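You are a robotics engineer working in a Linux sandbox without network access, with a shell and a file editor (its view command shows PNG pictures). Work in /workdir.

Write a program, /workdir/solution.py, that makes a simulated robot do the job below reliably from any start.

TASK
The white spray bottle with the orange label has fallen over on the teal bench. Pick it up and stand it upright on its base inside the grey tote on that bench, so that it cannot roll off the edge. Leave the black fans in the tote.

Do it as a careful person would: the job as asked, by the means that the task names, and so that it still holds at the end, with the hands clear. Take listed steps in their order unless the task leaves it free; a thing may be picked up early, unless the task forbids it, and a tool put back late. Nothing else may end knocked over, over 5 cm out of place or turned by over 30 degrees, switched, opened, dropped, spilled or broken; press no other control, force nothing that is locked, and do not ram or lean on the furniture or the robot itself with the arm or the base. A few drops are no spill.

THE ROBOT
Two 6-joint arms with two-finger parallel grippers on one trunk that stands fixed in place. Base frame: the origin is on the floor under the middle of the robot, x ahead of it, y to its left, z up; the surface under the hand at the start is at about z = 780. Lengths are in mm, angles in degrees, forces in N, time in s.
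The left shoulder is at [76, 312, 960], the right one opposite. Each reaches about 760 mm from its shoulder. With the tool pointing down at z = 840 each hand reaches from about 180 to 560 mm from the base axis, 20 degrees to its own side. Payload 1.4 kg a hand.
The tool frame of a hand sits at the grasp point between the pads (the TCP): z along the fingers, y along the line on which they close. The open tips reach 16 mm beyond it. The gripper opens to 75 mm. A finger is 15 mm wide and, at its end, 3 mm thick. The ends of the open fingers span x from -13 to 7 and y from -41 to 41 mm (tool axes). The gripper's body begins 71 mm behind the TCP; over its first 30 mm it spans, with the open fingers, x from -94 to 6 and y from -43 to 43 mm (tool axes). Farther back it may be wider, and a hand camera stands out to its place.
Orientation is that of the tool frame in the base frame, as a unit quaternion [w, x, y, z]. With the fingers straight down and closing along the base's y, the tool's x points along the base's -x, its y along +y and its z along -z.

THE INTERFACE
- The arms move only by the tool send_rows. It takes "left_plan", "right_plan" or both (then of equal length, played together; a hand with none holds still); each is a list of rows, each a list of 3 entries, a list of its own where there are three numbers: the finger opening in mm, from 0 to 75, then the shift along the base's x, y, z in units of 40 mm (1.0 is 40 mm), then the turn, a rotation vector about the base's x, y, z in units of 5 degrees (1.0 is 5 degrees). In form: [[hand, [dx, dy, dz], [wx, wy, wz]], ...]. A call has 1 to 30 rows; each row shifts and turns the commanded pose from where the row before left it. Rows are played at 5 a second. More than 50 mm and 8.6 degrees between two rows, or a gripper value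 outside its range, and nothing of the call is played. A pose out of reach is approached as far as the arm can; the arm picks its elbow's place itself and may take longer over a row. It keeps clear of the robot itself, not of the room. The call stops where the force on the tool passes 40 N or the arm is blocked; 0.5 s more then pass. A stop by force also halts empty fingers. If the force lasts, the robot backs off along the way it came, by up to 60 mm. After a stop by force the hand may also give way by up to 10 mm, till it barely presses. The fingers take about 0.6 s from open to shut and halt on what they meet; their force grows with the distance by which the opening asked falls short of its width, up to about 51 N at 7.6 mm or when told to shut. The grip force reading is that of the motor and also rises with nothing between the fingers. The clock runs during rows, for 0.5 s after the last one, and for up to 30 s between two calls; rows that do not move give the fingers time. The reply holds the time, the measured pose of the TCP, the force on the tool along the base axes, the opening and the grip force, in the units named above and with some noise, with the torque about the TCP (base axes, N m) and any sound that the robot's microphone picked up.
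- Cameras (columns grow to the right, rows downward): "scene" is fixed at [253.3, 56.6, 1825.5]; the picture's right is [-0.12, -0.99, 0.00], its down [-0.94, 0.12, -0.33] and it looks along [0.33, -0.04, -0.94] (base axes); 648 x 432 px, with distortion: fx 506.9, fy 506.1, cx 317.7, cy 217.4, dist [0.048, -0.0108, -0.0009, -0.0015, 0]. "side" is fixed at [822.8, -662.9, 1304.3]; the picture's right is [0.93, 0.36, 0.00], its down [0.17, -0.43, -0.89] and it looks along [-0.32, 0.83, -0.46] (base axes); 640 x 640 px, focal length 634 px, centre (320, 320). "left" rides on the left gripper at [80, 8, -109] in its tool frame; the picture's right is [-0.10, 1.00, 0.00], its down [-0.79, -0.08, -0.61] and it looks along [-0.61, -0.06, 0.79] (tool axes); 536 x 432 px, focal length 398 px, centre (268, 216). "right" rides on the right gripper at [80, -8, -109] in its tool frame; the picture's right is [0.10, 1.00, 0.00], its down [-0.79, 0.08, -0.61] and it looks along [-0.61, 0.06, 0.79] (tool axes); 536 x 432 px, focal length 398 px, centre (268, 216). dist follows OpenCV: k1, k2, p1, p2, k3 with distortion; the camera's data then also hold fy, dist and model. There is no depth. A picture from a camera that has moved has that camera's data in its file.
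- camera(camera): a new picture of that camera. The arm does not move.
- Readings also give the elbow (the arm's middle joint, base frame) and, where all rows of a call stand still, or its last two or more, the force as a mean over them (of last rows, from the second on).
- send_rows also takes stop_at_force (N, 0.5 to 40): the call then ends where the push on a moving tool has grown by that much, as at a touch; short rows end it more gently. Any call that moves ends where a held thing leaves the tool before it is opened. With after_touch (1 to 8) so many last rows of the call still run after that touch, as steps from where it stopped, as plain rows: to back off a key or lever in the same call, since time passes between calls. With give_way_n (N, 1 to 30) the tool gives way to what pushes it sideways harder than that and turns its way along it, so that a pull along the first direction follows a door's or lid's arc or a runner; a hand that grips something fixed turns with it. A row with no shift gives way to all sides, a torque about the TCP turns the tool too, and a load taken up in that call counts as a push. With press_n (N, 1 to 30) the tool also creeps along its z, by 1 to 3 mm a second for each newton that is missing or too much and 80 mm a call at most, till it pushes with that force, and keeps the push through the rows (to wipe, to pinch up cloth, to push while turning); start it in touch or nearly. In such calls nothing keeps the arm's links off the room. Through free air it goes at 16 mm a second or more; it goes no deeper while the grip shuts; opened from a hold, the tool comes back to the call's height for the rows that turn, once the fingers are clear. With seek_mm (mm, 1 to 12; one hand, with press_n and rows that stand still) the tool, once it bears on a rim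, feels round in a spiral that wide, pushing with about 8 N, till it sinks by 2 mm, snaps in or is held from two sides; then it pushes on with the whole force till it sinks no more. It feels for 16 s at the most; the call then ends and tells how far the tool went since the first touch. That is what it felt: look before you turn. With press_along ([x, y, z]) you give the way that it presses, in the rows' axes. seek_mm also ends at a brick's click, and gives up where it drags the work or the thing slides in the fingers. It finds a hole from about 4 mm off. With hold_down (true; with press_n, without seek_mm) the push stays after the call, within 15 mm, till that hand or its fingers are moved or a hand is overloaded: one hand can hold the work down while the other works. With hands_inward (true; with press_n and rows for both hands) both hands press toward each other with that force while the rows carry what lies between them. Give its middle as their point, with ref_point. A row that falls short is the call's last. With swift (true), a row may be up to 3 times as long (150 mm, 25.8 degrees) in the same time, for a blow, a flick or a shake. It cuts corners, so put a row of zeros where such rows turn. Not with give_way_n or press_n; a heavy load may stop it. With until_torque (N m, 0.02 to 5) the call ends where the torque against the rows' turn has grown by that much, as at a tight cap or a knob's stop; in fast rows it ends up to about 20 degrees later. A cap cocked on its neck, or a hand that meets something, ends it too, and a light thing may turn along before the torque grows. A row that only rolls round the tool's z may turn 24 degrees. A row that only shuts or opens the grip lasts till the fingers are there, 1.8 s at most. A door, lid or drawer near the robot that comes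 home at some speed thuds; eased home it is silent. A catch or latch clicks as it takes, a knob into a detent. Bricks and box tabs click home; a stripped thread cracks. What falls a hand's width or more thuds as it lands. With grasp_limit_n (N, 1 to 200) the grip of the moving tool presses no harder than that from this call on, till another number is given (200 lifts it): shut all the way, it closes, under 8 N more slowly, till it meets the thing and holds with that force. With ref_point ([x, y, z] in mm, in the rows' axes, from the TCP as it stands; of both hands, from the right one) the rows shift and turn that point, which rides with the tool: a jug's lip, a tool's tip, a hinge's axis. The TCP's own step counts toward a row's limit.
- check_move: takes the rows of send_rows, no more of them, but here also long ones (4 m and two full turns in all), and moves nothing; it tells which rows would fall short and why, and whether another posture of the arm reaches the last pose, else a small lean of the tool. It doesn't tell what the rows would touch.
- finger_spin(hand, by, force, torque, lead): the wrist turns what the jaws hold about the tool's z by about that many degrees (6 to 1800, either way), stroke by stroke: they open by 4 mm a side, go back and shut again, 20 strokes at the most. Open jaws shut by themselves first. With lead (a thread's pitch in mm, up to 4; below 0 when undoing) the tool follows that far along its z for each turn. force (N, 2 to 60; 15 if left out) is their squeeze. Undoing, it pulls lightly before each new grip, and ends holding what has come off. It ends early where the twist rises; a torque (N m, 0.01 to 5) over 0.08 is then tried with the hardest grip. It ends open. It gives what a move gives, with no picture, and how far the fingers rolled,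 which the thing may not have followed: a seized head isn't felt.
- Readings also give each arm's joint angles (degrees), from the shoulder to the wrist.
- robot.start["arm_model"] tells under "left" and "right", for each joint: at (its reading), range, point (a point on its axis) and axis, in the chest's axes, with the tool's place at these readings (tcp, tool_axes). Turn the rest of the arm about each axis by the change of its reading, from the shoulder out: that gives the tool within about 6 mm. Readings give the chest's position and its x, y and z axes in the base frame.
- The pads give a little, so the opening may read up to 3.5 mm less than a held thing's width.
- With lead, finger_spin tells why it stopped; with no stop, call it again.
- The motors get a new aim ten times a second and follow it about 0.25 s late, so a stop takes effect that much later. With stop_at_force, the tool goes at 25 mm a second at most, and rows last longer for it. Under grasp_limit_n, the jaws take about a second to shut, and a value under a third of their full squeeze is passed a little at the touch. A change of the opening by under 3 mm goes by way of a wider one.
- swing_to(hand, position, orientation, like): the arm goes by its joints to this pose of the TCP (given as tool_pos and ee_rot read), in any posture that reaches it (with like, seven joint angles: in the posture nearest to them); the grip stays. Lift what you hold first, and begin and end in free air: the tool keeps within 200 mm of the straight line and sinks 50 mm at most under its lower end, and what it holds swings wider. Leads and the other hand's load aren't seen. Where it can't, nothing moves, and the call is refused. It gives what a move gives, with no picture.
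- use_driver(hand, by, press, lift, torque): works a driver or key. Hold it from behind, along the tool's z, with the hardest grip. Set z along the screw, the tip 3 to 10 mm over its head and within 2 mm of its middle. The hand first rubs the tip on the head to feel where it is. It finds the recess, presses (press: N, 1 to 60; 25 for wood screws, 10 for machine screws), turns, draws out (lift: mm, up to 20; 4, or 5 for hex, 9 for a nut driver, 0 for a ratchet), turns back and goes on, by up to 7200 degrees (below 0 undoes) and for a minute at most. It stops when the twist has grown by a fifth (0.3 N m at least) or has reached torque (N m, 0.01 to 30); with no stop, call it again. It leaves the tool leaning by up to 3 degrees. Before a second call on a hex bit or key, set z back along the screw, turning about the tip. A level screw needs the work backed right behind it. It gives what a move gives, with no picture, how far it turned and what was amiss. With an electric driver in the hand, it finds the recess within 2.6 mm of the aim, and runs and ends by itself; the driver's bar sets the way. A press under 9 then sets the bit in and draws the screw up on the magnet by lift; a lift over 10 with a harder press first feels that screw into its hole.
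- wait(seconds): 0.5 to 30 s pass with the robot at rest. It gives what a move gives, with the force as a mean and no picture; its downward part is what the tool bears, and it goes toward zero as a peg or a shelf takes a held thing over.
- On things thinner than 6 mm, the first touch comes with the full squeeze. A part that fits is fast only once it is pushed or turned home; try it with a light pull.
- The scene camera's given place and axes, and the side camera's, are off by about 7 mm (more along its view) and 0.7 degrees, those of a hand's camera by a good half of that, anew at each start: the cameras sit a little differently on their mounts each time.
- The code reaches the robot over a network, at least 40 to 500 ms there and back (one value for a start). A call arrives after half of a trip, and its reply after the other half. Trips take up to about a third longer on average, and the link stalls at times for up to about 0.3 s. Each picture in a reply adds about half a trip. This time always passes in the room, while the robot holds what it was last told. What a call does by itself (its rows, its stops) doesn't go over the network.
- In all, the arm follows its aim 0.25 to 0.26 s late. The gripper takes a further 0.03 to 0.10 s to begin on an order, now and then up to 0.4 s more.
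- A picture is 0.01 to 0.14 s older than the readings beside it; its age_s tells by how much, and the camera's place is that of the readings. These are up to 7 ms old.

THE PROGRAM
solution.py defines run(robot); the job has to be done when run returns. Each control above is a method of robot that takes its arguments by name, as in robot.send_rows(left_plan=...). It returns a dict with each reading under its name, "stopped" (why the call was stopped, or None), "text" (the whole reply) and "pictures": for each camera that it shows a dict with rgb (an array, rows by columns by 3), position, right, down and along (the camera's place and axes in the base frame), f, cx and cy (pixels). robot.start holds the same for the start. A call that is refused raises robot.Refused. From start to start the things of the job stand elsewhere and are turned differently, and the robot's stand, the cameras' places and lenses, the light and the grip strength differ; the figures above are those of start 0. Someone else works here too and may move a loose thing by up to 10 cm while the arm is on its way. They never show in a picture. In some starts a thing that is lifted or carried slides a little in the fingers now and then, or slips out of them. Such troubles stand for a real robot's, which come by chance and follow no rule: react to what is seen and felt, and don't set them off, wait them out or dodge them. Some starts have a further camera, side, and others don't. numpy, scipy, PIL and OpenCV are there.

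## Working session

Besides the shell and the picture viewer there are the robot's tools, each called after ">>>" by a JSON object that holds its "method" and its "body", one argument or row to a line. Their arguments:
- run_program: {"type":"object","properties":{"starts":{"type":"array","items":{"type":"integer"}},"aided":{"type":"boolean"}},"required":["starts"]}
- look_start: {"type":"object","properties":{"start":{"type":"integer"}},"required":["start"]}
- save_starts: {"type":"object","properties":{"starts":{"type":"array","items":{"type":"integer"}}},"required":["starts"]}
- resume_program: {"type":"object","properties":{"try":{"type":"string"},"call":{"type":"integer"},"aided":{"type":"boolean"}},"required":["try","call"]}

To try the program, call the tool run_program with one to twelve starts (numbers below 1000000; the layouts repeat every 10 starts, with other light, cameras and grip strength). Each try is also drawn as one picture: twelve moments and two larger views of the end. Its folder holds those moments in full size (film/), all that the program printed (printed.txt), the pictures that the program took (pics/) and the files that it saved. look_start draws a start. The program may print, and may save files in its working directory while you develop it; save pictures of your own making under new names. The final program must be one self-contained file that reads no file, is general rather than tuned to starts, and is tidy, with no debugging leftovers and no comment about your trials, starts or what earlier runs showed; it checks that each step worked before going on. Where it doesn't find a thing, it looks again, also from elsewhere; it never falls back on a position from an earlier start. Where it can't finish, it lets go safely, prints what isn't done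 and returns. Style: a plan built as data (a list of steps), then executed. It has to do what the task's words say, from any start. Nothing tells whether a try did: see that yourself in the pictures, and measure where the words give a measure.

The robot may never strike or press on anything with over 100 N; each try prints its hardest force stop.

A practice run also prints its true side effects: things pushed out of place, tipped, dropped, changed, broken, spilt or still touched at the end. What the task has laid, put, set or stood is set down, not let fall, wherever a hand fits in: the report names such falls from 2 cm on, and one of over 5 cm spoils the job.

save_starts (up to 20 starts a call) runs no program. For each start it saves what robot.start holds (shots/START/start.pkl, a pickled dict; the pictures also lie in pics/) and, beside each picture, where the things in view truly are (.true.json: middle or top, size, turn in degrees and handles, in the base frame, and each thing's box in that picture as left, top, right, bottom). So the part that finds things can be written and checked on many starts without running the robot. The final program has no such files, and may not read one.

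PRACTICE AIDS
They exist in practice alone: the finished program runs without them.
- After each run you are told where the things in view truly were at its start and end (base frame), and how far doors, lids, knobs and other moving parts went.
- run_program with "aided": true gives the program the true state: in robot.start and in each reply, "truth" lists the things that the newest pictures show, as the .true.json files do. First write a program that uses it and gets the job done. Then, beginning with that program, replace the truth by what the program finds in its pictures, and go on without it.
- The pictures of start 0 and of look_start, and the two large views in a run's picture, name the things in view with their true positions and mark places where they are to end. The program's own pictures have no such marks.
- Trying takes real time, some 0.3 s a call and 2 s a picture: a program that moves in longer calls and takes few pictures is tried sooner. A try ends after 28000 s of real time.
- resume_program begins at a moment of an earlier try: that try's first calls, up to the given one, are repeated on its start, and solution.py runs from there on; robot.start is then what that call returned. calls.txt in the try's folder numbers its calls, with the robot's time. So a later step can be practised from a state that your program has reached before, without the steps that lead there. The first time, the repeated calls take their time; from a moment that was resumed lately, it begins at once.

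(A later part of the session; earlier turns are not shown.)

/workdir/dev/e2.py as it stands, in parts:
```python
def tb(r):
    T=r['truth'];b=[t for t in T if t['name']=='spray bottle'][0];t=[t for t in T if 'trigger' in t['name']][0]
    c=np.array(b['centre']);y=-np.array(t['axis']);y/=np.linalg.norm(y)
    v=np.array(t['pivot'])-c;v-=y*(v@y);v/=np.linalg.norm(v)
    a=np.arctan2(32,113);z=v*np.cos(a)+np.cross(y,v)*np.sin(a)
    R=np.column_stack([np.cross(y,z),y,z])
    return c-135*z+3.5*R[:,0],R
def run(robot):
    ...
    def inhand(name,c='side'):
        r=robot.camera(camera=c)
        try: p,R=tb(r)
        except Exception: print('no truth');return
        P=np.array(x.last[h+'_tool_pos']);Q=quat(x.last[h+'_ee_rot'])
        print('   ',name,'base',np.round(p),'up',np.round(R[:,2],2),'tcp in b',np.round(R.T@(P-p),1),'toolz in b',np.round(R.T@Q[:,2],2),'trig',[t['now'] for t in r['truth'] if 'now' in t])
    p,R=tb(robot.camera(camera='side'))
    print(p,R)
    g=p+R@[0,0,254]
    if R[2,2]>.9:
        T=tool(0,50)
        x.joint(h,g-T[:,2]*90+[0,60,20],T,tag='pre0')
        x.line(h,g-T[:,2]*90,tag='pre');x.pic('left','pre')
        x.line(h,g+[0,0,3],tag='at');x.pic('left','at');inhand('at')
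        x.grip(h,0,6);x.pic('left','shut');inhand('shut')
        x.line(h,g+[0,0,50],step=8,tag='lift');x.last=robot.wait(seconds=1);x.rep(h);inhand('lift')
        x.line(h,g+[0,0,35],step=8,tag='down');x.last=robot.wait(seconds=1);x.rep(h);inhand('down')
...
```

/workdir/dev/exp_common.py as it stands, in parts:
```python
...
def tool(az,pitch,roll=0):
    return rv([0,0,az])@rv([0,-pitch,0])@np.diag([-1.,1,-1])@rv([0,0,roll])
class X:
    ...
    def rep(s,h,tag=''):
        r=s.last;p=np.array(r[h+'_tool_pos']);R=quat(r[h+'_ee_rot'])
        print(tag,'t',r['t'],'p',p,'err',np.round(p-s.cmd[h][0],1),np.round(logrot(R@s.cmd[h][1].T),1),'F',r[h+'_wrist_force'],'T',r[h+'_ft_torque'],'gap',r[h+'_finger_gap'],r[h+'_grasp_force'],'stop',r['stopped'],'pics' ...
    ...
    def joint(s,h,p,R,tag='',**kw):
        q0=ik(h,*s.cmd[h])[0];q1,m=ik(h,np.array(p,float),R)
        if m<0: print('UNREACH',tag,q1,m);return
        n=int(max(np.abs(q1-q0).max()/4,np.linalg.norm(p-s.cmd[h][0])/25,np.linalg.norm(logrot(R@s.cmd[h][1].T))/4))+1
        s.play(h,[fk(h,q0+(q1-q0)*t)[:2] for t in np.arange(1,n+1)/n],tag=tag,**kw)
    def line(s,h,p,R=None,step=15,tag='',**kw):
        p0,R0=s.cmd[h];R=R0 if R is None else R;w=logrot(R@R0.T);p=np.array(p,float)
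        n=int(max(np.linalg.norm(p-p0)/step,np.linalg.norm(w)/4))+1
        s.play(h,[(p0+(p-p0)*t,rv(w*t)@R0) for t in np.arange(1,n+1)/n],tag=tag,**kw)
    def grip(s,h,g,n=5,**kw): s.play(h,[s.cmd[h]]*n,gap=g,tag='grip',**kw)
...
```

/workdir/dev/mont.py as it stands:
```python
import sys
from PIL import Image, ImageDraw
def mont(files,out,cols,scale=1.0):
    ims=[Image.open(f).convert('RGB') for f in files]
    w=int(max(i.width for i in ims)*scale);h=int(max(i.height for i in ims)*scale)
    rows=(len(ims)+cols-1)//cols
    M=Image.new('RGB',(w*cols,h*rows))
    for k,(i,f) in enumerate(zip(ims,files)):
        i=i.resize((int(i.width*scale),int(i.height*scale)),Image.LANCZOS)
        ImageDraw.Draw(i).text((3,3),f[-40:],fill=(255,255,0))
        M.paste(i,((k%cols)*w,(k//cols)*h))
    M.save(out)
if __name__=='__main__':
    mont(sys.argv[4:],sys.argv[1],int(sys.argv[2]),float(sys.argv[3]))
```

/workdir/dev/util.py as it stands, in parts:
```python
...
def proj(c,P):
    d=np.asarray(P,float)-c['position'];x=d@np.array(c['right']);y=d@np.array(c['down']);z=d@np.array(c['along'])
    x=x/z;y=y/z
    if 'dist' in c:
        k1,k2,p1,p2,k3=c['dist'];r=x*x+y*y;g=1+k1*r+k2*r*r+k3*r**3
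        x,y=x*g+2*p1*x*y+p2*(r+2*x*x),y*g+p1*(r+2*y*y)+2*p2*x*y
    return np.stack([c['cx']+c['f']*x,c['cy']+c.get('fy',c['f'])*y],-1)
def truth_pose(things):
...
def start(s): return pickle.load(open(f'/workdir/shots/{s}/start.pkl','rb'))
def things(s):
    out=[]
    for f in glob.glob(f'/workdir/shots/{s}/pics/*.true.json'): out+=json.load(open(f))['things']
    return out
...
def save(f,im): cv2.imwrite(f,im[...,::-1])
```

```bash
cd /workdir; head -22 runs/005_start0/printed.txt | cut -c1-200; echo; head -22 runs/005_start6/printed.txt | cut -c1-200; python3 dev/mont.py dev/a.png 4 0.8 $(ls runs/005_start0/pics/*left.png | tail -n +2) $(ls runs/005_start0/pics/*side.png | sed -n 3p)  $(ls runs/005_start6/pics/*left.png | tail -n +2)
```

```text
[515.5 100.  780. ] [[ 1. -0.  0.]
 [ 0.  1.  0.]
 [-0. -0.  1.]]
pre0 t 4.0 p [ 445.6  158.4 1108.4] err [-1.  -1.6 -3.5] [ 0.6  0.7 -0.4] F [1.1, 0.1, -0.3] T [0.06, 0.1, -0.08] gap 75.1 0.0 stop None pics []
pre t 5.6 p [ 444.2  102.6 1091.1] err [-2.4  2.6 -0.8] [ 0.4  0.6 -0.2] F [-2.9, 3.6, -3.8] T [0.02, 0.05, -0.13] gap 75.1 0.1 stop None pics []
   pre left {'centre': [512.0, 100.0, 915.0], 'yaw': 0.0, 'tilt': 0}
   pre left {'centre': [476.0, 100.0, 1005.0], 'axis': [0.0, -1.0, 0.0], 'pivot': [480.0, 100.0, 1028.0], 'now': -0.0}
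at t 7.5 p [ 512.   100.4 1036.9] err [-3.5  0.4 -0.1] [0.3 0.3 0.2] F [-5.6, 3.0, -3.2] T [0.0, -0.03, 0.07] gap 75.1 0.0 stop None pics []
   at left {'centre': [512.0, 100.0, 915.0], 'yaw': 0.0, 'tilt': 0}
   at left {'centre': [476.0, 100.0, 1005.0], 'axis': [0.0, -1.0, 0.0], 'pivot': [480.0, 100.0, 1028.0], 'now': -0.0}
    at base [516. 100. 780.] up [0. 0. 1.] tcp in b [ -3.5   0.4 256.9] toolz in b [ 0.76  0.01 -0.65] trig [-0.0]
grip t 9.8 p [ 513.7  100.7 1038. ] err [-1.8  0.7  1. ] [ 0.3 -0.2  0.1] F [-2.9, 2.0, 0.3] T [-0.08, -0.01, 0.03] gap 23.8 51.1 stop None pics []
   shut left {'centre': [513.0, 98.0, 915.0], 'yaw': 0.0, 'tilt': 1}
   shut left {'centre': [476.0, 97.0, 1005.0], 'axis': [0.0, -1.0, -0.01], 'pivot': [480.0, 97.0, 1028.0], 'now': -0.0}
    shut base [518.  99. 780.] up [-0.01 -0.01  1.  ] tcp in b [ -1.8   3.9 258. ] toolz in b [ 0.76 -0.   -0.65] trig [-0.0]
lift t 11.8 p [ 513.8   97.8 1067.4] err [ -1.7  -2.2 -16.6] [ 0.9  2.5 -0.2] F [2.0, -1.9, -1.7] T [-0.04, 0.1, 0.03] gap 14.9 0.0 stop None pics []
 t 13.4 p [ 514.6   97.3 1068. ] err [ -0.9  -2.7 -16. ] [ 0.6  2.2 -0.2] F [3.5, -2.7, -0.3] T [-0.04, 0.12, -0.03] gap 0.2 39.6 stop None pics []
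    lift base [486. 112. 780.] up [-0.01  0.01  1.  ] tcp in b [ 31.5 -16.9 287.6] toolz in b [ 0.74  0.02 -0.68] trig [-0.0]
down t 14.2 p [ 513.7   97.1 1068.7] err [-1.8 -2.9 -0.3] [ 0.7  2.4 -0.3] F [-0.4, -0.3, 0.1] T [0.02, 0.0, 0.0] gap 0.2 39.0 stop stopped in row 1 (left hand): the held thing left the tool; the comm
 t 15.8 p [ 513.7   97.1 1068.7] err [-1.8 -2.9 -0.3] [ 0.7  2.4 -0.3] F [0.1, 0.6, -0.7] T [-0.03, 0.0, -0.05] gap 0.2 39.2 stop None pics []
    down base [486. 112. 780.] up [-0.01  0.    1.  ] tcp in b [ 30.6 -14.6 288.4] toolz in b [ 0.73  0.01 -0.68] trig [-0.0]
pitch60 t 17.2 p [ 475.8   96.4 1088.7] err [ 0.3 -3.6 -5.3] [ 0.5  3.1 -0.2] F [5.5, -3.1, 3.6] T [-0.05, 0.07, -0.03] gap 0.2 39.3 stop None pics []

[532.03853415 200.35623864 833.07008263] [[ 0.02650894 -0.01003872 -0.99959817]
 [-0.11012821  0.99383365 -0.01290139]
 [ 0.99356381  0.11042596  0.02523993]]
pre t 2.0 p [278.1 197.2 938.2] err [-0.   0.1 -1.3] [-0.2  0.5 -0. ] F [5.0, -0.9, 1.0] T [-0.02, 0.05, -0.05] gap 75.0 0.1 stop None pics []
   pre left {'centre': [397.0, 199.0, 833.0], 'yaw': -77.0, 'tilt': 89}
   pre left {'centre': [305.0, 202.0, 799.0], 'axis': [0.01, -0.99, -0.11], 'pivot': [283.0, 201.0, 804.0], 'now': -0.0}
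at t 4.1 p [280.6 195.8 843. ] err [ 2.5 -1.3  3.5] [-0.6 -0.5  0.1] F [-0.5, 0.6, 2.8] T [0.01, 0.04, 0.02] gap 75.0 0.1 stop None pics []
   at left {'centre': [397.0, 199.0, 833.0], 'yaw': -77.0, 'tilt': 89}
   at left {'centre': [305.0, 202.0, 799.0], 'axis': [0.01, -0.99, -0.11], 'pivot': [283.0, 201.0, 804.0], 'now': -0.0}
    at base [532. 200. 833.] up [-1.   -0.01  0.03] tcp in b [  3.7  -0.9 251.6] toolz in b [-0.99 -0.12 -0.03] trig [-0.0]
grip t 6.5 p [280.2 196.2 841.8] err [ 2.1 -0.9  2.3] [-0.3 -0.3 -0.2] F [-0.9, 1.2, 1.7] T [-0.04, 0.02, -0.04] gap 24.1 51.9 stop None pics []
   shut left {'centre': [397.0, 207.0, 833.0], 'yaw': 64.0, 'tilt': 89}
   shut left {'centre': [306.0, 199.0, 799.0], 'axis': [0.07, -1.0, 0.04], 'pivot': [283.0, 198.0, 803.0], 'now': -0.0}
    shut base [532. 216. 834.] up [-1.   -0.07  0.02] tcp in b [  2.9  -3.  252.4] toolz in b [-1.    0.03 -0.02] trig [-0.0]
arc15 t 8.8 p [281.8 199.9 889. ] err [-19.6   2.8 -14.3] [ 0.9  6.  -0.3] F [-3.3, 1.0, -9.0] T [-0.09, 0.68, -0.02] gap 24.1 51.6 stop None pics []
    arc15 base [525. 218. 830.] up [-0.97 -0.07  0.22] tcp in b [  2.8  -1.6 250.9] toolz in b [-0.98  0.03 -0.2 ] trig [-0.0]
arc30 t 10.8 p [316.7 201.  944.9] err [-23.7   3.9 -14. ] [1.1 6.6 0.4] F [-3.1, 0.3, -7.2] T [-0.08, 0.53, -0.03] gap 24.1 51.5 stop None pics []
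    arc30 base [539. 219. 826.] up [-0.88 -0.07  0.46] tcp in b [  2.5  -1.5 252.9] toolz in b [-0.87  0.03 -0.5 ] trig [-0.0]
arc45 t 13.0 p [368.6 199.7 983.8] err [-23.8   2.6 -18.7] [ 1.1  7.8 -0.2] F [-5.9, 0.9, -8.5] T [-0.04, 0.64, 0.09] gap 24.1 51.9 stop None pics []
    arc45 base [560. 211. 818.] up [-0.76 -0.04  0.65] tcp in b [  1.5  -0.9 253.3] toolz in b [-0.69  0.03 -0.72] trig [-0.0]
arc60 t 15.1 p [ 433.1  198.8 1006.5] err [-20.8   1.7 -24.7] [ 0.8  7.9 -0.1] F [-9.3, 1.7, -12.8] T [-0.04, 0.7, 0.0] gap 24.1 53.2 stop None pics []
    arc60 base [600. 205. 812.] up [-0.66 -0.02  0.76] tcp in b [  1.   -2.5 256.2] toolz in b [-0.51  0.03 -0.86] trig [-0.0]
```

View /workdir/dev/a.png

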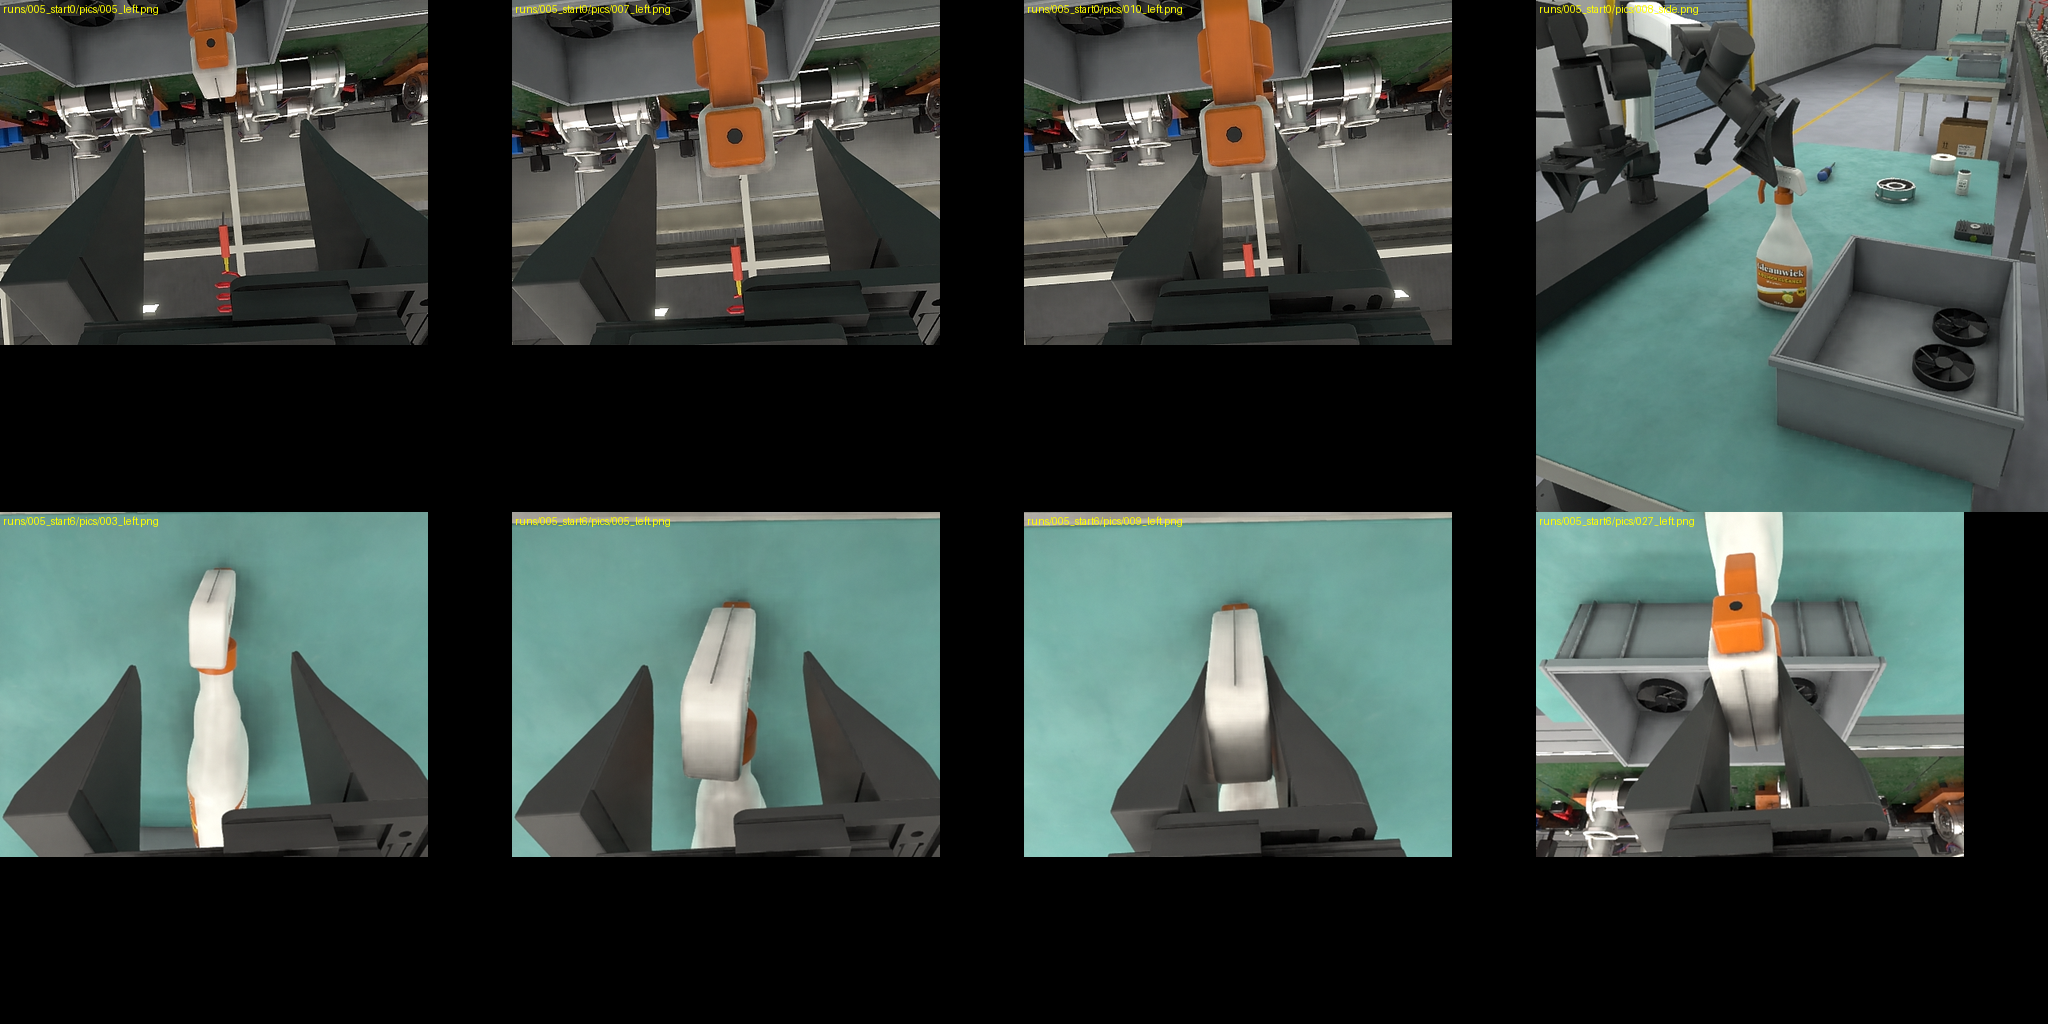

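```bash
cd /workdir; python3 - <<'E'
s=open('dev/e2.py').read()
i=s.index("    g=p+R@[0,0,254]")
s=s[:i]+'''    g=p+R@[0,0,252]
    T=tool(0,50)
    x.joint(h,g-T[:,2]*110+[0,0,30],T,tag='pre0')
    p,R=tb(robot.camera(camera='side'));g=p+R@[0,0,252]
    x.line(h,g-T[:,2]*90,tag='pre')
    x.line(h,g+[3,0,0],tag='at');inhand('at')
    x.grip(h,0,6);inhand('shut')
    for dz in (15,30,45,60):
        x.line(h,g+[0,0,dz],step=8,tag='lift');inhand('lift')
    x.line(h,g+[0,0,50],step=8,tag='down');x.last=robot.wait(seconds=1);x.rep(h);inhand('down')
    if x.last[h+'_finger_gap']<10: return
    for pi in (65,80,50):
        x.line(h,g+[-40,0,80],tool(0,pi),tag=f'pitch{pi}');inhand('p')
    for f in (30,20,14):
        x.grip(h,0,6,grasp_limit_n=f);inhand(f'f{f}')
'''
open('dev/e3.py','w').write(s)
E
cat dev/kin_core.py dev/exp_common.py dev/e3.py > solution.py
```

```text
(no output)
```

>>> {"method": "run_program", "body": {
  "starts": [0,10,20,30],
  "aided": true
}}

```text
start 0: the program ran to its end; ended at 28 s after 31 calls; force stops 0; side effects: spray is still touched; picture: runs/006_start0/film.png
truly, at the start (base frame, mm): spray bottle middle [512.0, 100.0, 915.0], turned 0.0 degrees; grey fan tote 3 top [763.0, 0.0, 784.0], turned 0.0 degrees; spare fan middle [820.0, 2.0, 793.0], turned 45.0 degrees; spray bottle trigger middle [476.0, 100.0, 1005.0], turned to -0.0 degrees (shut 0.0, open 20.0)
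truly, at the end (base frame, mm): spray bottle middle [448.0, 106.0, 955.0], turned -1.0 degrees; grey fan tote 3 top [763.0, 0.0, 784.0], turned 0.0 degrees; spare fan middle [820.0, 2.0, 793.0], turned 45.0 degrees; spray bottle trigger middle [420.0, 100.0, 1048.0], turned to -0.0 degrees (shut 0.0, open 20.0); grey fan tote 3 middle [763.0, 0.0, 840.0], turned 90.0 degrees
truly, parts that move: spray bottle trigger turns from 0 (shut) to 20 (open) degrees: -0 at the start, -0 to -0 on the way, -0 at the end
ift base [476. 116. 785.] up [ 0.11 -0.06  0.99] tcp in b [ -1.5   3.5 253.9] toolz in b [ 0.76 -0.01 -0.65] trig [-0.0]
lift t 14.5 p [ 500.3  104.6 1051.2] err [-15.2   4.6 -40.8] [ 2.9  7.3 -0.3] F [-6.0, 4.4, -12.0] T [-0.07, -0.22, 0.07] gap 24.1 51.3 stop None pics []
    lift base [473. 117. 799.] up [ 0.11 -0.06  0.99] tcp in b [ -1.8   2.8 254.2] toolz in b [ 0.76 -0.01 -0.65] trig [-0.0]
down t 15.6 p [ 500.7  104.7 1042.2] err [-14.8   4.7 -39.8] [ 2.9  7.7 -0.5] F [4.8, -4.5, -3.3] T [0.0, -0.05, 0.06] gap 24.1 50.5 stop None pics []
 t 17.1 p [ 500.6  104.5 1041.7] err [-14.9   4.5 -40.3] [ 2.9  7.7 -0.5] F [2.7, -2.0, -4.8] T [-0.04, -0.11, 0.07] gap 24.1 51.0 stop None pics []
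    down base [471. 116. 790.] up [ 0.12 -0.06  0.99] tcp in b [ -1.5   3.9 253.8] toolz in b [ 0.76 -0.   -0.65] trig [-0.0]
pitch65 t 18.7 p [ 459.8  101.7 1054.1] err [-15.7   1.7 -57.9] [ 4.4 10.9 -2. ] F [8.3, -5.0, -2.3] T [-0.16, 0.29, -0.08] gap 24.1 50.9 stop None pics []
    p base [481. 120. 802.] up [-0.08 -0.09  0.99] tcp in b [ -1.3   3.  253.5] toolz in b [ 0.76 -0.01 -0.65] trig [-0.0]
pitch80 t 20.3 p [ 461.9  100.6 1038.5] err [-13.6   0.6 -73.5] [ 7.1 12.6 -2.7] F [6.0, -4.4, -4.2] T [-0.07, 0.6, -0.13] gap 24.1 50.5 stop None pics []
    p base [542. 126. 802.] up [-0.31 -0.1   0.94] tcp in b [ -1.    1.  251.2] toolz in b [ 0.76 -0.01 -0.65] trig [-0.0]
pitch50 t 22.6 p [ 460.4  101.4 1073.5] err [-15.1   1.4 -38.5] [ 3.5  7.4 -1.4] F [-5.5, 3.7, -12.6] T [-0.1, -0.1, -0.04] gap 24.1 50.6 stop None pics []
    p base [432. 115. 822.] up [ 0.11 -0.07  0.99] tcp in b [ -0.7   5.3 253.5] toolz in b [ 0.76 -0.   -0.65] trig [-0.0]
grip t 24.4 p [ 460.9  102.4 1073.5] err [-14.6   2.4 -38.5] [ 3.2  7.4 -1.1] F [-2.4, 0.6, -8.6] T [-0.03, -0.14, -0.02] gap 24.1 30.6 stop None pics []
    f30 base [431. 113. 822.] up [ 0.12 -0.06  0.99] tcp in b [ -1.2   4.9 253.6] toolz in b [ 0.76  0.   -0.65] trig [-0.0]
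grip t 26.3 p [ 460.9  102.2 1073.6] err [-14.6   2.2 -38.4] [ 3.2  7.4 -1.1] F [-3.5, 3.0, -10.2] T [-0.09, -0.13, 0.02] gap 24.1 20.8 stop None pics []
    f20 base [433. 116. 822.] up [ 0.11 -0.07  0.99] tcp in b [ -1.2   4.9 253.6] toolz in b [ 0.76 -0.01 -0.65] trig [-0.0]
grip t 28.2 p [ 460.9  102.2 1073.6] err [-14.6   2.2 -38.4] [ 3.2  7.4 -1.1] F [-2.5, 0.9, -8.5] T [-0.08, -0.07, -0.03] gap 24.0 15.4 stop None pics []
    f14 base [440. 116. 821.] up [ 0.09 -0.07  0.99] tcp in b [ -1.1   4.9 254.2] toolz in b [ 0.74 -0.01 -0.67] trig [-0.0]

start 10: the program ran to its end; ended at 32 s after 31 calls; force stops 0; side effects: spray is still touched; picture: runs/006_start10/film.png
truly, at the start (base frame, mm): spray bottle middle [512.0, 100.0, 915.0], turned 0.0 degrees; grey fan tote 3 top [763.0, 0.0, 784.0], turned 0.0 degrees; spare fan middle [820.0, 2.0, 793.0], turned 45.0 degrees; spray bottle trigger middle [476.0, 100.0, 1005.0], turned to -0.0 degrees (shut 0.0, open 20.0)
truly, at the end (base frame, mm): spray bottle middle [445.0, 104.0, 951.0], turned -1.0 degrees; grey fan tote 3 top [763.0, 0.0, 784.0], turned 0.0 degrees; spare fan middle [820.0, 2.0, 793.0], turned 45.0 degrees; spray bottle trigger middle [418.0, 99.0, 1045.0], turned to -0.0 degrees (shut 0.0, open 20.0); grey fan tote 3 middle [763.0, 0.0, 840.0], turned 90.0 degrees
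truly, parts that move: spray bottle trigger turns from 0 (shut) to 20 (open) degrees: -0 at the start, -0 to -0 on the way, -0 at the end
. 785.] up [ 0.11 -0.07  0.99] tcp in b [  0.5   4.1 255. ] toolz in b [ 0.76 -0.01 -0.65] trig [-0.0]
lift t 15.9 p [ 500.4  104.2 1051.7] err [-15.1   4.2 -40.3] [ 3.2  7.4 -0.3] F [-5.7, 3.4, -11.3] T [-0.04, -0.24, 0.05] gap 23.8 50.7 stop None pics []
    lift base [470. 119. 799.] up [ 0.12 -0.07  0.99] tcp in b [ -0.9   3.7 255. ] toolz in b [ 0.76 -0.01 -0.65] trig [-0.0]
down t 17.4 p [ 501.2  104.2 1041.6] err [-14.3   4.2 -40.4] [ 3.2  7.8 -0.3] F [7.5, -5.3, -1.6] T [0.04, -0.07, 0.07] gap 23.8 50.9 stop None pics []
 t 19.1 p [ 501.1  103.1 1040.1] err [-14.4   3.1 -41.9] [ 3.1  7.9 -0.6] F [2.1, -2.1, -6.0] T [-0.01, -0.12, -0.04] gap 23.8 51.7 stop None pics []
    down base [468. 115. 788.] up [ 0.13 -0.06  0.99] tcp in b [ -0.    3.6 254.6] toolz in b [ 0.76 -0.   -0.65] trig [-0.0]
pitch65 t 21.0 p [ 459.   100.8 1054.3] err [-16.5   0.8 -57.7] [ 4.5 10.9 -1.9] F [6.4, -3.9, -2.0] T [-0.17, 0.28, -0.09] gap 23.8 50.8 stop None pics []
    p base [477. 120. 801.] up [-0.07 -0.09  0.99] tcp in b [ -0.3   3.3 254.5] toolz in b [ 0.77 -0.01 -0.64] trig [-0.0]
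pitch80 t 22.8 p [ 461.5  100.3 1039.7] err [-14.    0.3 -72.3] [ 6.7 12.4 -2.6] F [4.5, -4.1, -7.9] T [-0.22, 0.39, 0.02] gap 23.8 50.8 stop None pics []
    p base [536. 125. 800.] up [-0.3  -0.11  0.95] tcp in b [-1.000e-01  2.200e+00  2.524e+02] toolz in b [ 0.77 -0.01 -0.64] trig [-0.0]
pitch50 t 25.5 p [ 462.   101.9 1075.3] err [-13.5   1.9 -36.7] [ 3.1  7.  -0.9] F [-9.4, 5.9, -15.4] T [-0.05, -0.34, 0.0] gap 23.8 51.0 stop None pics []
    p base [412. 115. 821.] up [ 0.19 -0.07  0.98] tcp in b [  0.9   5.9 259.3] toolz in b [ 0.81 -0.01 -0.59] trig [-0.0]
grip t 27.7 p [ 462.2  101.6 1075.6] err [-13.3   1.6 -36.4] [ 3.1  7.  -0.9] F [-5.1, 4.1, -11.9] T [-0.11, -0.24, -0.03] gap 23.8 30.8 stop None pics []
    f30 base [412. 115. 821.] up [ 0.19 -0.07  0.98] tcp in b [  1.1   5.7 259.7] toolz in b [ 0.81 -0.01 -0.59] trig [-0.0]
grip t 29.9 p [ 462.3  101.7 1075.5] err [-13.2   1.7 -36.5] [ 3.1  7.  -0.9] F [-5.0, 3.0, -11.2] T [-0.09, -0.22, -0.02] gap 23.8 20.6 stop None pics []
    f20 base [422. 115. 819.] up [ 0.16 -0.07  0.99] tcp in b [  0.4   5.7 259.5] toolz in b [ 0.79 -0.01 -0.62] trig [-0.0]
grip t 32.0 p [ 462.3  101.5 1075.3] err [-13.2   1.5 -36.7] [ 2.8  7.1 -0.8] F [-3.6, 0.4, -9.7] T [-0.03, -0.2, -0.02] gap 24.0 15.2 stop None pics []
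    f14 base [434. 112. 817.] up [ 0.11 -0.06  0.99] tcp in b [  0.5   5.3 260.3] toolz in b [ 0.75 -0.01 -0.66] trig [-0.0]

start 20: the program ran to its end; ended at 29 s after 31 calls; force stops 0; side effects: spray is still touched; picture: runs/006_start20/film.png
truly, at the start (base frame, mm): spray bottle middle [512.0, 100.0, 915.0], turned 0.0 degrees; grey fan tote 3 top [763.0, 0.0, 784.0], turned 0.0 degrees; spare fan middle [820.0, 2.0, 793.0], turned 45.0 degrees; spray bottle trigger middle [476.0, 100.0, 1005.0], turned to -0.0 degrees (shut 0.0, open 20.0)
truly, at the end (base frame, mm): spray bottle middle [449.0, 105.0, 955.0], turned -1.0 degrees; grey fan tote 3 top [763.0, 0.0, 784.0], turned 0.0 degrees; spare fan middle [820.0, 2.0, 793.0], turned 45.0 degrees; spray bottle trigger middle [420.0, 100.0, 1048.0], turned to -0.0 degrees (shut 0.0, open 20.0); grey fan tote 3 middle [763.0, 0.0, 840.0], turned 90.0 degrees
truly, parts that move: spray bottle trigger turns from 0 (shut) to 20 (open) degrees: -0 at the start, -0 to -0 on the way, -0 at the end
t base [472. 118. 785.] up [ 0.11 -0.06  0.99] tcp in b [ -1.7   2.7 253.9] toolz in b [ 0.75 -0.   -0.66] trig [-0.0]
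lift t 14.4 p [ 500.2  104.9 1053.3] err [-15.3   4.9 -38.7] [ 2.7  7.4 -0.1] F [-7.4, 3.5, -12.7] T [-0.13, -0.23, 0.09] gap 24.0 50.4 stop None pics []
    lift base [473. 117. 802.] up [ 0.11 -0.06  0.99] tcp in b [ -1.8   3.1 253.3] toolz in b [ 0.76 -0.01 -0.65] trig [-0.0]
down t 15.6 p [ 500.1  104.9 1044.7] err [-15.4   4.9 -37.3] [ 2.9  7.9 -0.2] F [1.8, -1.5, -4.7] T [0.01, -0.05, 0.05] gap 24.0 51.2 stop None pics []
 t 17.2 p [ 500.1  104.9 1044.5] err [-15.4   4.9 -37.5] [ 2.9  7.9 -0.2] F [1.4, -0.7, -5.2] T [-0.03, -0.08, 0.04] gap 24.0 50.4 stop None pics []
    down base [470. 117. 793.] up [ 0.12 -0.06  0.99] tcp in b [ -0.9   3.1 253.7] toolz in b [ 0.76 -0.01 -0.65] trig [-0.0]
pitch65 t 18.9 p [ 460.1  101.6 1054.2] err [-15.4   1.6 -57.8] [ 4.3 10.9 -2. ] F [6.0, -4.7, -2.6] T [-0.19, 0.29, -0.04] gap 24.0 51.0 stop None pics []
    p base [483. 119. 803.] up [-0.09 -0.08  0.99] tcp in b [ -1.1   1.7 252.7] toolz in b [ 0.76 -0.01 -0.65] trig [-0.0]
pitch80 t 20.5 p [ 462.   101.1 1039.7] err [-13.5   1.1 -72.3] [ 7.  12.5 -2.7] F [5.1, -4.0, -5.5] T [-0.18, 0.59, -0.09] gap 24.0 51.3 stop None pics []
    p base [542. 126. 803.] up [-0.31 -0.1   0.94] tcp in b [ -0.9   1.6 251.3] toolz in b [ 0.76 -0.   -0.65] trig [-0.0]
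pitch50 t 23.1 p [ 460.6  102.  1073.7] err [-14.9   2.  -38.3] [ 3.3  7.5 -1.1] F [-8.1, 5.1, -14.9] T [-0.13, -0.24, 0.04] gap 24.0 51.7 stop None pics []
    p base [432. 115. 822.] up [ 0.11 -0.07  0.99] tcp in b [ -0.5   5.7 253.7] toolz in b [ 0.76 -0.01 -0.66] trig [-0.0]
grip t 25.1 p [ 461.   101.7 1073.9] err [-14.5   1.7 -38.1] [ 3.2  7.5 -1.2] F [-4.4, 2.4, -10.9] T [-0.07, -0.15, 0.0] gap 24.0 30.7 stop None pics []
    f30 base [433. 115. 822.] up [ 0.11 -0.07  0.99] tcp in b [ -1.1   5.4 253.9] toolz in b [ 0.76 -0.01 -0.66] trig [-0.0]
grip t 27.1 p [ 461.4  102.1 1073.8] err [-14.1   2.1 -38.2] [ 2.9  7.7 -1.2] F [-2.9, 0.6, -10.5] T [-0.05, -0.13, 0.03] gap 24.0 20.6 stop None pics []
    f20 base [433. 113. 822.] up [ 0.11 -0.06  0.99] tcp in b [ -0.7   4.6 253.8] toolz in b [ 0.75 -0.   -0.66] trig [-0.0]
grip t 29.2 p [ 461.3  101.7 1073.9] err [-14.2   1.7 -38.1] [ 3.   7.7 -1.3] F [-1.0, 0.4, -7.9] T [-0.09, -0.07, -0.03] gap 23.7 15.3 stop None pics []
    f14 base [442. 113. 820.] up [ 0.08 -0.06  0.99] tcp in b [ -0.9   4.2 254.5] toolz in b [ 0.73 -0.   -0.68] trig [-0.0]

start 30: the program ran to its end; ended at 38 s after 31 calls; force stops 0; side effects: spray is still touched; picture: runs/006_start30/film.png
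truly, at the start (base frame, mm): spray bottle middle [512.0, 100.0, 915.0], turned 0.0 degrees; grey fan tote 3 top [763.0, 0.0, 784.0], turned 0.0 degrees; spare fan middle [820.0, 2.0, 793.0], turned 45.0 degrees; spray bottle trigger middle [476.0, 100.0, 1005.0], turned to -0.0 degrees (shut 0.0, open 20.0)
truly, at the end (base frame, mm): spray bottle middle [449.0, 105.0, 955.0], turned -1.0 degrees; grey fan tote 3 top [763.0, 0.0, 784.0], turned 0.0 degrees; spare fan middle [820.0, 2.0, 793.0], turned 45.0 degrees; spray bottle trigger middle [419.0, 100.0, 1048.0], turned to -0.0 degrees (shut 0.0, open 20.0); grey fan tote 3 middle [763.0, 0.0, 840.0], turned 90.0 degrees
truly, parts that move: spray bottle trigger turns from 0 (shut) to 20 (open) degrees: -0 at the start, -0 to -0 on the way, -0 at the end
ft base [474. 116. 785.] up [ 0.11 -0.06  0.99] tcp in b [ -1.4   4.  253.9] toolz in b [ 0.75 -0.01 -0.66] trig [-0.0]
lift t 18.8 p [ 499.5  104.3 1051.2] err [-16.    4.3 -40.8] [ 2.7  7.4 -0.5] F [-8.1, 5.0, -13.2] T [-0.11, -0.18, 0.06] gap 23.9 50.2 stop None pics []
    lift base [472. 116. 799.] up [ 0.11 -0.06  0.99] tcp in b [ -1.6   3.7 254.2] toolz in b [ 0.76 -0.01 -0.65] trig [-0.0]
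down t 20.5 p [ 499.8  103.5 1041.7] err [-15.7   3.5 -40.3] [ 2.7  7.8 -0.6] F [0.3, 0.1, -6.5] T [-0.05, -0.08, 0.01] gap 23.9 51.3 stop None pics []
 t 22.4 p [ 499.9  103.7 1041.6] err [-15.6   3.7 -40.4] [ 2.7  7.8 -0.6] F [1.6, -1.6, -5.6] T [-0.01, -0.05, 0.04] gap 23.9 51.4 stop None pics []
    down base [470. 115. 790.] up [ 0.12 -0.06  0.99] tcp in b [ -1.1   4.1 253.8] toolz in b [ 0.76 -0.01 -0.65] trig [-0.0]
pitch65 t 24.6 p [ 459.7  101.9 1054.2] err [-15.8   1.9 -57.8] [ 4.4 10.9 -2.1] F [7.9, -4.7, -3.3] T [-0.13, 0.32, -0.16] gap 23.9 50.8 stop None pics []
    p base [481. 121. 802.] up [-0.08 -0.09  0.99] tcp in b [ -1.4   2.2 253.7] toolz in b [ 0.76 -0.01 -0.65] trig [-0.0]
pitch80 t 26.8 p [ 461.5  101.1 1039.2] err [-14.    1.1 -72.8] [ 6.7 12.5 -2.6] F [2.1, -1.2, -7.2] T [-0.1, 0.53, -0.09] gap 23.9 50.6 stop None pics []
    p base [542. 126. 803.] up [-0.31 -0.1   0.94] tcp in b [ -1.5   1.5 251. ] toolz in b [ 0.76 -0.01 -0.65] trig [-0.0]
pitch50 t 29.8 p [ 459.2  101.7 1073.7] err [-16.3   1.7 -38.3] [ 3.   7.5 -1.1] F [0.6, -1.8, -7.1] T [0.03, -0.12, -0.04] gap 23.9 51.1 stop None pics []
    p base [431. 113. 822.] up [ 0.11 -0.06  0.99] tcp in b [ -0.9   4.2 253.8] toolz in b [ 0.76 -0.   -0.66] trig [-0.0]
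grip t 32.4 p [ 459.4  101.9 1073.6] err [-16.1   1.9 -38.4] [ 3.1  7.5 -1.2] F [-1.2, 0.6, -8.3] T [-0.06, -0.03, -0.01] gap 23.9 31.6 stop None pics []
    f30 base [431. 113. 822.] up [ 0.11 -0.06  0.99] tcp in b [ -0.7   4.4 253.7] toolz in b [ 0.76 -0.   -0.66] trig [-0.0]
grip t 34.9 p [ 460.   102.4 1073.6] err [-15.5   2.4 -38.4] [ 2.9  7.8 -1.1] F [-4.5, 3.7, -12.1] T [-0.02, -0.14, 0.0] gap 23.9 20.3 stop None pics []
    f20 base [432. 113. 822.] up [ 0.11 -0.06  0.99] tcp in b [ -1.1   4.9 253.6] toolz in b [ 0.75 -0.   -0.66] trig [-0.0]
grip t 37.5 p [ 459.9  102.  1073.6] err [-15.6   2.  -38.4] [ 2.9  7.7 -1.2] F [-3.2, 2.5, -10.7] T [-0.15, -0.06, -0.03] gap 24.0 15.3 stop None pics []
    f14 base [443. 113. 820.] up [ 0.07 -0.06  1.  ] tcp in b [ -1.1   4.4 254. ] toolz in b [ 0.72 -0.   -0.69] trig [-0.0]
```

```bash
cd /workdir; mkdir -p src; cat > src/10_geom.py <<'E'
import cv2
import numpy as np
from scipy.spatial.transform import Rotation

# ---------------------------------------------------------------- geometry
# Poses are 4 x 4 matrices; lengths are in mm, angles in degrees.

UP = np.array([0.0, 0.0, 1.0])


def pose(at=(0, 0, 0), turn=(0, 0, 0)):
    """The pose with this origin and this rotation vector."""
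    T = np.eye(4)
    T[:3, :3] = cv2.Rodrigues(np.radians(np.asarray(turn, float)))[0]
    T[:3, 3] = at
    return T


def turn(x=0.0, y=0.0, z=0.0):
    return pose(turn=(x, y, z))


def shift(x=0.0, y=0.0, z=0.0):
    return pose((x, y, z))


def inv(T):
    return np.linalg.inv(T)


def apply(T, points):
    """Points of a frame in its parent's axes; T may be a stack of poses."""
    points = np.asarray(points, float)
    origin = T[..., :3, 3] if points.ndim == 1 else T[..., None, :3, 3]
    if points.ndim == 1:
        return T[..., :3, :3] @ points + origin
    return points @ np.swapaxes(T[..., :3, :3], -1, -2) + origin


def rotvec(T):
    return np.degrees(Rotation.from_matrix(T[..., :3, :3]).as_rotvec())


def norm(v):
    return np.linalg.norm(v, axis=-1)


def turned_about(T, point, vector):
    """T after a rotation about a point of the base frame."""
    return pose(point, vector) @ pose(-np.asarray(point)) @ T


def blend(A, B, part):
    """The pose that lies this part of the way from A to B."""
    T = pose(turn=part * rotvec(B @ inv(A))) @ A
    T[:3, 3] = A[:3, 3] + part * (B[:3, 3] - A[:3, 3])
    return T


def tilt(T):
    """The angle between a frame's z and the vertical."""
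    return np.degrees(np.arccos(np.clip(T[2, 2], -1, 1)))


def righting(T):
    """The smallest rotation vector that makes a frame's z vertical."""
    axis = np.cross(T[:3, 2], UP)
    return axis / max(norm(axis), 1e-9) * tilt(T)


E
cat > dev/vis0.py <<'E'
exec(open('/workdir/src/10_geom.py').read())
WHITE,ORANGE=1,2
SH=dict(prof=[(0,47,24.5),(5,51,28),(12,52,29),(98,52,29),(110,50,27.5),(120,45.5,25),(135,37.5,20.5),(150,29.5,19.5),(165,22,18.5),(180,14.5,14.5),(186,14,14),(207,14,14)],
 pw=2.6,collar=(207,227,16.7),stem=(227,239,11),
 head=[[(-44,249),(-43,270),(22,268),(31,260),(14,237),(-10,238)],[(14,237),(22,268),(32,259),(41,229),(34,224)]],hw=12.5,
 nozzle=(-59,-44,252,267,8),trig=[[(-42,247),(-33,245),(-40,222),(-47,222)],[(-40,222),(-47,222),(-43,201),(-37,202)]],tw=6.5,
 label=(9,91,44),back=(9,91,42,81,36))
def ring(z,a,b,pw=2,n=24):
    t=np.arange(n)*2*np.pi/n;c,s=np.cos(t),np.sin(t)
    return np.column_stack([a*np.sign(c)*np.abs(c)**(2/pw),b*np.sign(s)*np.abs(s)**(2/pw),np.full(n,z)])
def slab(outline,half): return np.array([(x,y,z) for x,z in outline for y in(-half,half)],float)
def build(S):
    parts=[]
    P=S['prof'];rings=[ring(z,a,b,np.interp(z,[120,180],[S['pw'],2])) for z,a,b in P]
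    for i,j in [(0,5),(5,6),(6,8),(8,9),(9,11)]: parts.append((np.vstack(rings[i:j+1]),WHITE,None))
    for z0,z1,r in (S['collar'],S['stem']): parts.append((np.vstack([ring(z0,r,r),ring(z1,r,r)]),ORANGE,None))
    for o in S['head']: parts.append((slab(o,S['hw']),WHITE,None))
    x0,x1,z0,z1,h=S['nozzle'];parts.append((slab([(x0,z0),(x0,z1),(x1,z0),(x1,z1)],h),ORANGE,None))
    for o in S['trig']: parts.append((slab(o,S['tw']),ORANGE,None))
    def patch(side,x0,x1,z0,z1):
        xs=np.linspace(x0,x1,int((x1-x0)/12)+2);ys=side*29*(1-np.abs(xs/52)**S['pw'])**(1/S['pw'])
        for k in range(len(xs)-1):
            n=side*np.array([ys[k]-ys[k+1],xs[k+1]-xs[k],0])
            parts.append((np.array([(xs[i],ys[i],z) for i in(k,k+1) for z in(z0,z1)]),ORANGE,n))
    z0,z1,w=S['label'];patch(-1,-w,w,z0,z1)
    z0,z1,w,zi,wi=S['back'];patch(1,-w,w,zi,z1);patch(1,-w,-wi,z0,zi);patch(1,wi,w,z0,zi)
    return parts
class Model:
    def __init__(s,parts):
        s.parts=parts;s.v=np.vstack([p[0] for p in parts]);s.end=np.cumsum([0]+[len(p[0]) for p in parts])
        s.kind=np.array([0]+[p[1] for p in parts],np.uint8);s.mid=np.array([p[0].mean(0) for p in parts])
    def order(s,eye):
        key=[]
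        for (v,k,n),m in zip(s.parts,s.mid):
            if n is not None:
                key.append(norm(eye-s.mid[0])-.01 if n@(eye-m)>0 else np.nan)
            else: key.append(norm(eye-m))
        key=np.array(key);return [i for i in np.argsort(-key) if key[i]==key[i]]
class View:
    def __init__(s,c):
        s.c=c;s.rgb=c['rgb'];s.T=np.eye(4);s.T[:3]=np.column_stack([c['right'],c['down'],c['along'],c['position']])
        u,_,vt=np.linalg.svd(s.T[:3,:3]);s.T[:3,:3]=u@vt
        f=s.rgb.astype('f4');r,g,b=f[...,0],f[...,1],f[...,2]
        s.white=np.sqrt(f.min(2)/255)
        s.orange=np.clip(((r-b)/(r+25)-.15)/.5,0,1)*np.clip((r-g)/(r+25)*6+.6,0,1)
    def project(s,P):
        c=s.c;d=(P-s.T[:3,3])@s.T[:3,:3];z=np.maximum(d[...,2],8);x,y=d[...,0]/z,d[...,1]/z
        if 'dist' in c:
            k1,k2,p1,p2,k3=c['dist'];r=np.minimum(x*x+y*y,1.5);g=1+k1*r+k2*r*r+k3*r**3
            x,y=x*g+2*p1*x*y+p2*(r+2*x*x),y*g+p1*(r+2*y*y)+2*p2*x*y
        return np.stack([c['cx']-.5+c['f']*x,c['cy']-.5+c.get('fy',c['f'])*y],-1)
def render(M,V,T):
    uv=V.project(apply(T,M.v)).astype('f4');ids=np.zeros(V.rgb.shape[:2],np.uint8);E=[]
    for i in M.order(apply(inv(T),V.T[:3,3])):
        a,b=M.end[i:i+2];h=a+cv2.convexHull(uv[a:b],returnPoints=False)[:,0]
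        cv2.fillConvexPoly(ids,np.round(uv[h]*16).astype('i4'),int(i+1),shift=4)
        E.append(np.column_stack([h,np.roll(h,-1),np.full(len(h),i+1)]))
    return ids,uv,np.vstack(E)
def pick(im,uv):
    return cv2.remap(im,uv.astype('f4').reshape(len(uv),-1,2),None,cv2.INTER_NEAREST if im.dtype==np.uint8 else cv2.INTER_LINEAR).reshape(uv.shape[:-1])
def contour(M,V,T,gap=2.5):
    ids,uv,E=render(M,V,T)
    d=uv[E[:,1]]-uv[E[:,0]];L=norm(d)+1e-6;cum=np.cumsum(L);s=np.arange(gap/2,cum[-1],gap)
    k=np.searchsorted(cum,s);t=1-(cum[k]-s)/L[k]
    P=M.v[E[k,0]]*(1-t[:,None])+M.v[E[k,1]]*t[:,None];n=np.column_stack([d[k,1],-d[k,0]])/L[k,None]
    p=V.project(apply(T,P));i=pick(ids,p-n*.8);o=M.kind[pick(ids,p+n*1.8)];kind=M.kind[E[k,2]]
    H,W=ids.shape
    ok=(i==E[k,2])&(o!=kind)&(p>3).all(1)&(p<[W-4,H-4]).all(1)
    return P[ok],p[ok],n[ok],kind[ok],o[ok],E[k,2][ok]
def measure(V,p,n,kind,outer,reach):
    s=np.arange(-8,9)*reach/6.
    uv=p[:,None]+n[:,None]*s[None,:,None]
    w,o=pick(V.white,uv),pick(V.orange,uv)
    sig=np.where((kind==ORANGE)[:,None],o*.3,np.where((outer==ORANGE)[:,None],-o*.3,w))
    g=sig[:,:-4]+sig[:,1:-3]-sig[:,3:-1]-sig[:,4:];s=s[2:-2]
    g=np.clip(g/2,0,None);wg=g*np.exp(-.5*(s/reach*1.2)**2)
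    k=np.clip(wg.argmax(1),1,len(s)-2);r=np.arange(len(k));a,b,c=g[r,k-1],g[r,k],g[r,k+1]
    off=s[k]+np.clip((c-a)/(2*np.maximum(2*b-a-c,1e-3)),-1,1)*reach/6
    return off,np.clip(b/.08,0,1)**2
def fit(M,V,T,sp=30,sr=10,reaches=(10,10,7,7,5,5,3,3,3),ret=False):
    T0=T;C=np.array([0,0,150.])
    for reach in reaches:
        P,p,n,kind,outer,ids=contour(M,V,T)
        if len(P)<10: break
        off,w=measure(V,p,n,kind,outer,reach)
        X=apply(T,P);c=apply(T,C)
        G=np.column_stack([((V.project(X+e*.1)-p)*n).sum(1)*10 for e in np.eye(3)])
        J=np.column_stack([G,np.radians(np.cross(X-c,G))])
        pr=np.r_[[1/sp]*3,[1/sr]*3];e0=np.r_[apply(T0,C)-c,rotvec(T0@inv(T))]
        d=np.zeros(6)
        for _ in range(3):
            r=off-J@d;ww=w/(1+(r/(reach*.3))**2)/(reach*.5)**2
            d=np.linalg.solve(J.T@(J*ww[:,None])+np.diag(pr**2),J.T@(ww*off)+pr**2*e0)
        T=pose(d[:3])@turned_about(T,c,d[3:])
    if ret: return T,(P,p,n,kind,ids,off,w)
    return T
def overlay(M,V,T,size=440):
    P,p,n,kind,outer,ids=contour(M,V,T,1.)
    lo=p.min(0)-8;hi=p.max(0)+8;k=size/max(hi-lo);c=(lo+hi)/2
    A=np.array([[k,0,size/2-k*c[0]],[0,k,size/2-k*c[1]]]);im=cv2.warpAffine(V.rgb,A,(size,size),flags=cv2.INTER_CUBIC)
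    for q,kk in zip(p@A[:,:2].T+A[:,2],kind): cv2.circle(im,(int(round(q[0])),int(round(q[1]))),0 if k<3 else 1,(255,0,0) if kk==WHITE else (0,0,255),-1)
    return im
E
cat >> dev/util.py <<'E'
def truthT(things):
    r=truth_pose(things)
    if r is None or r[1] is None: return None
    T=np.eye(4);T[:3,:3]=r[1];T[:3,3]=r[0]+3.5*r[1][:,0];return T
def grid(ims,cols):
    ims=list(ims)
    while len(ims)%cols: ims.append(np.zeros_like(ims[0]))
    return np.vstack([np.hstack(ims[i:i+cols]) for i in range(0,len(ims),cols)])
E
cat > dev/t1.py <<'E'
import sys;sys.path.insert(0,'dev')
from util import *
exec(open('dev/vis0.py').read())
M=Model(build(SH));ims=[]
L=pickle.load(open('runs/004_start0/log.pkl','rb'))
cases=[(L[i][2]['pictures']['left'],0) for i in (0,1,3)]+[(start(s)['pictures'][c],s%10) for s,c in [(0,'side'),(6,'side'),(6,'left'),(16,'left'),(3,'scene')]]
for c,s in cases:
    V=View(c);T0=truthT(things(s));T=fit(M,V,T0,reaches=(25,25,20,15,10,10,7,7,5,5,3,3,3))
    print(np.round(T[:3,3]-T0[:3,3],1),np.round(rotvec(T@inv(T0)),1));ims.append(overlay(M,V,T,480))
save('dev/a.png',grid(ims,4))
E
python3 dev/t1.py
```

```text
[-12.   -1.9 -13. ] [-0.3  3.6  1.9]
[-5.1 11.1  0.2] [3.7 3.7 4.4]
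[-8.7 -1.6 -7.8] [0.  3.3 1.8]
[ -8.   13.  -13.3] [-3.9 -1.1  6.9]
[-7.6 -2.9  8.5] [ 4.8 -1.3  2.6]
[ 15.2 -11.2   9.3] [ 2.5 -5.1 -3.9]
[  6.9 -14.3  19.7] [ 2.9 -4.9 -4.2]
[10.7  4.7 -6.4] [ 0.6 -0.2  1.6]
```

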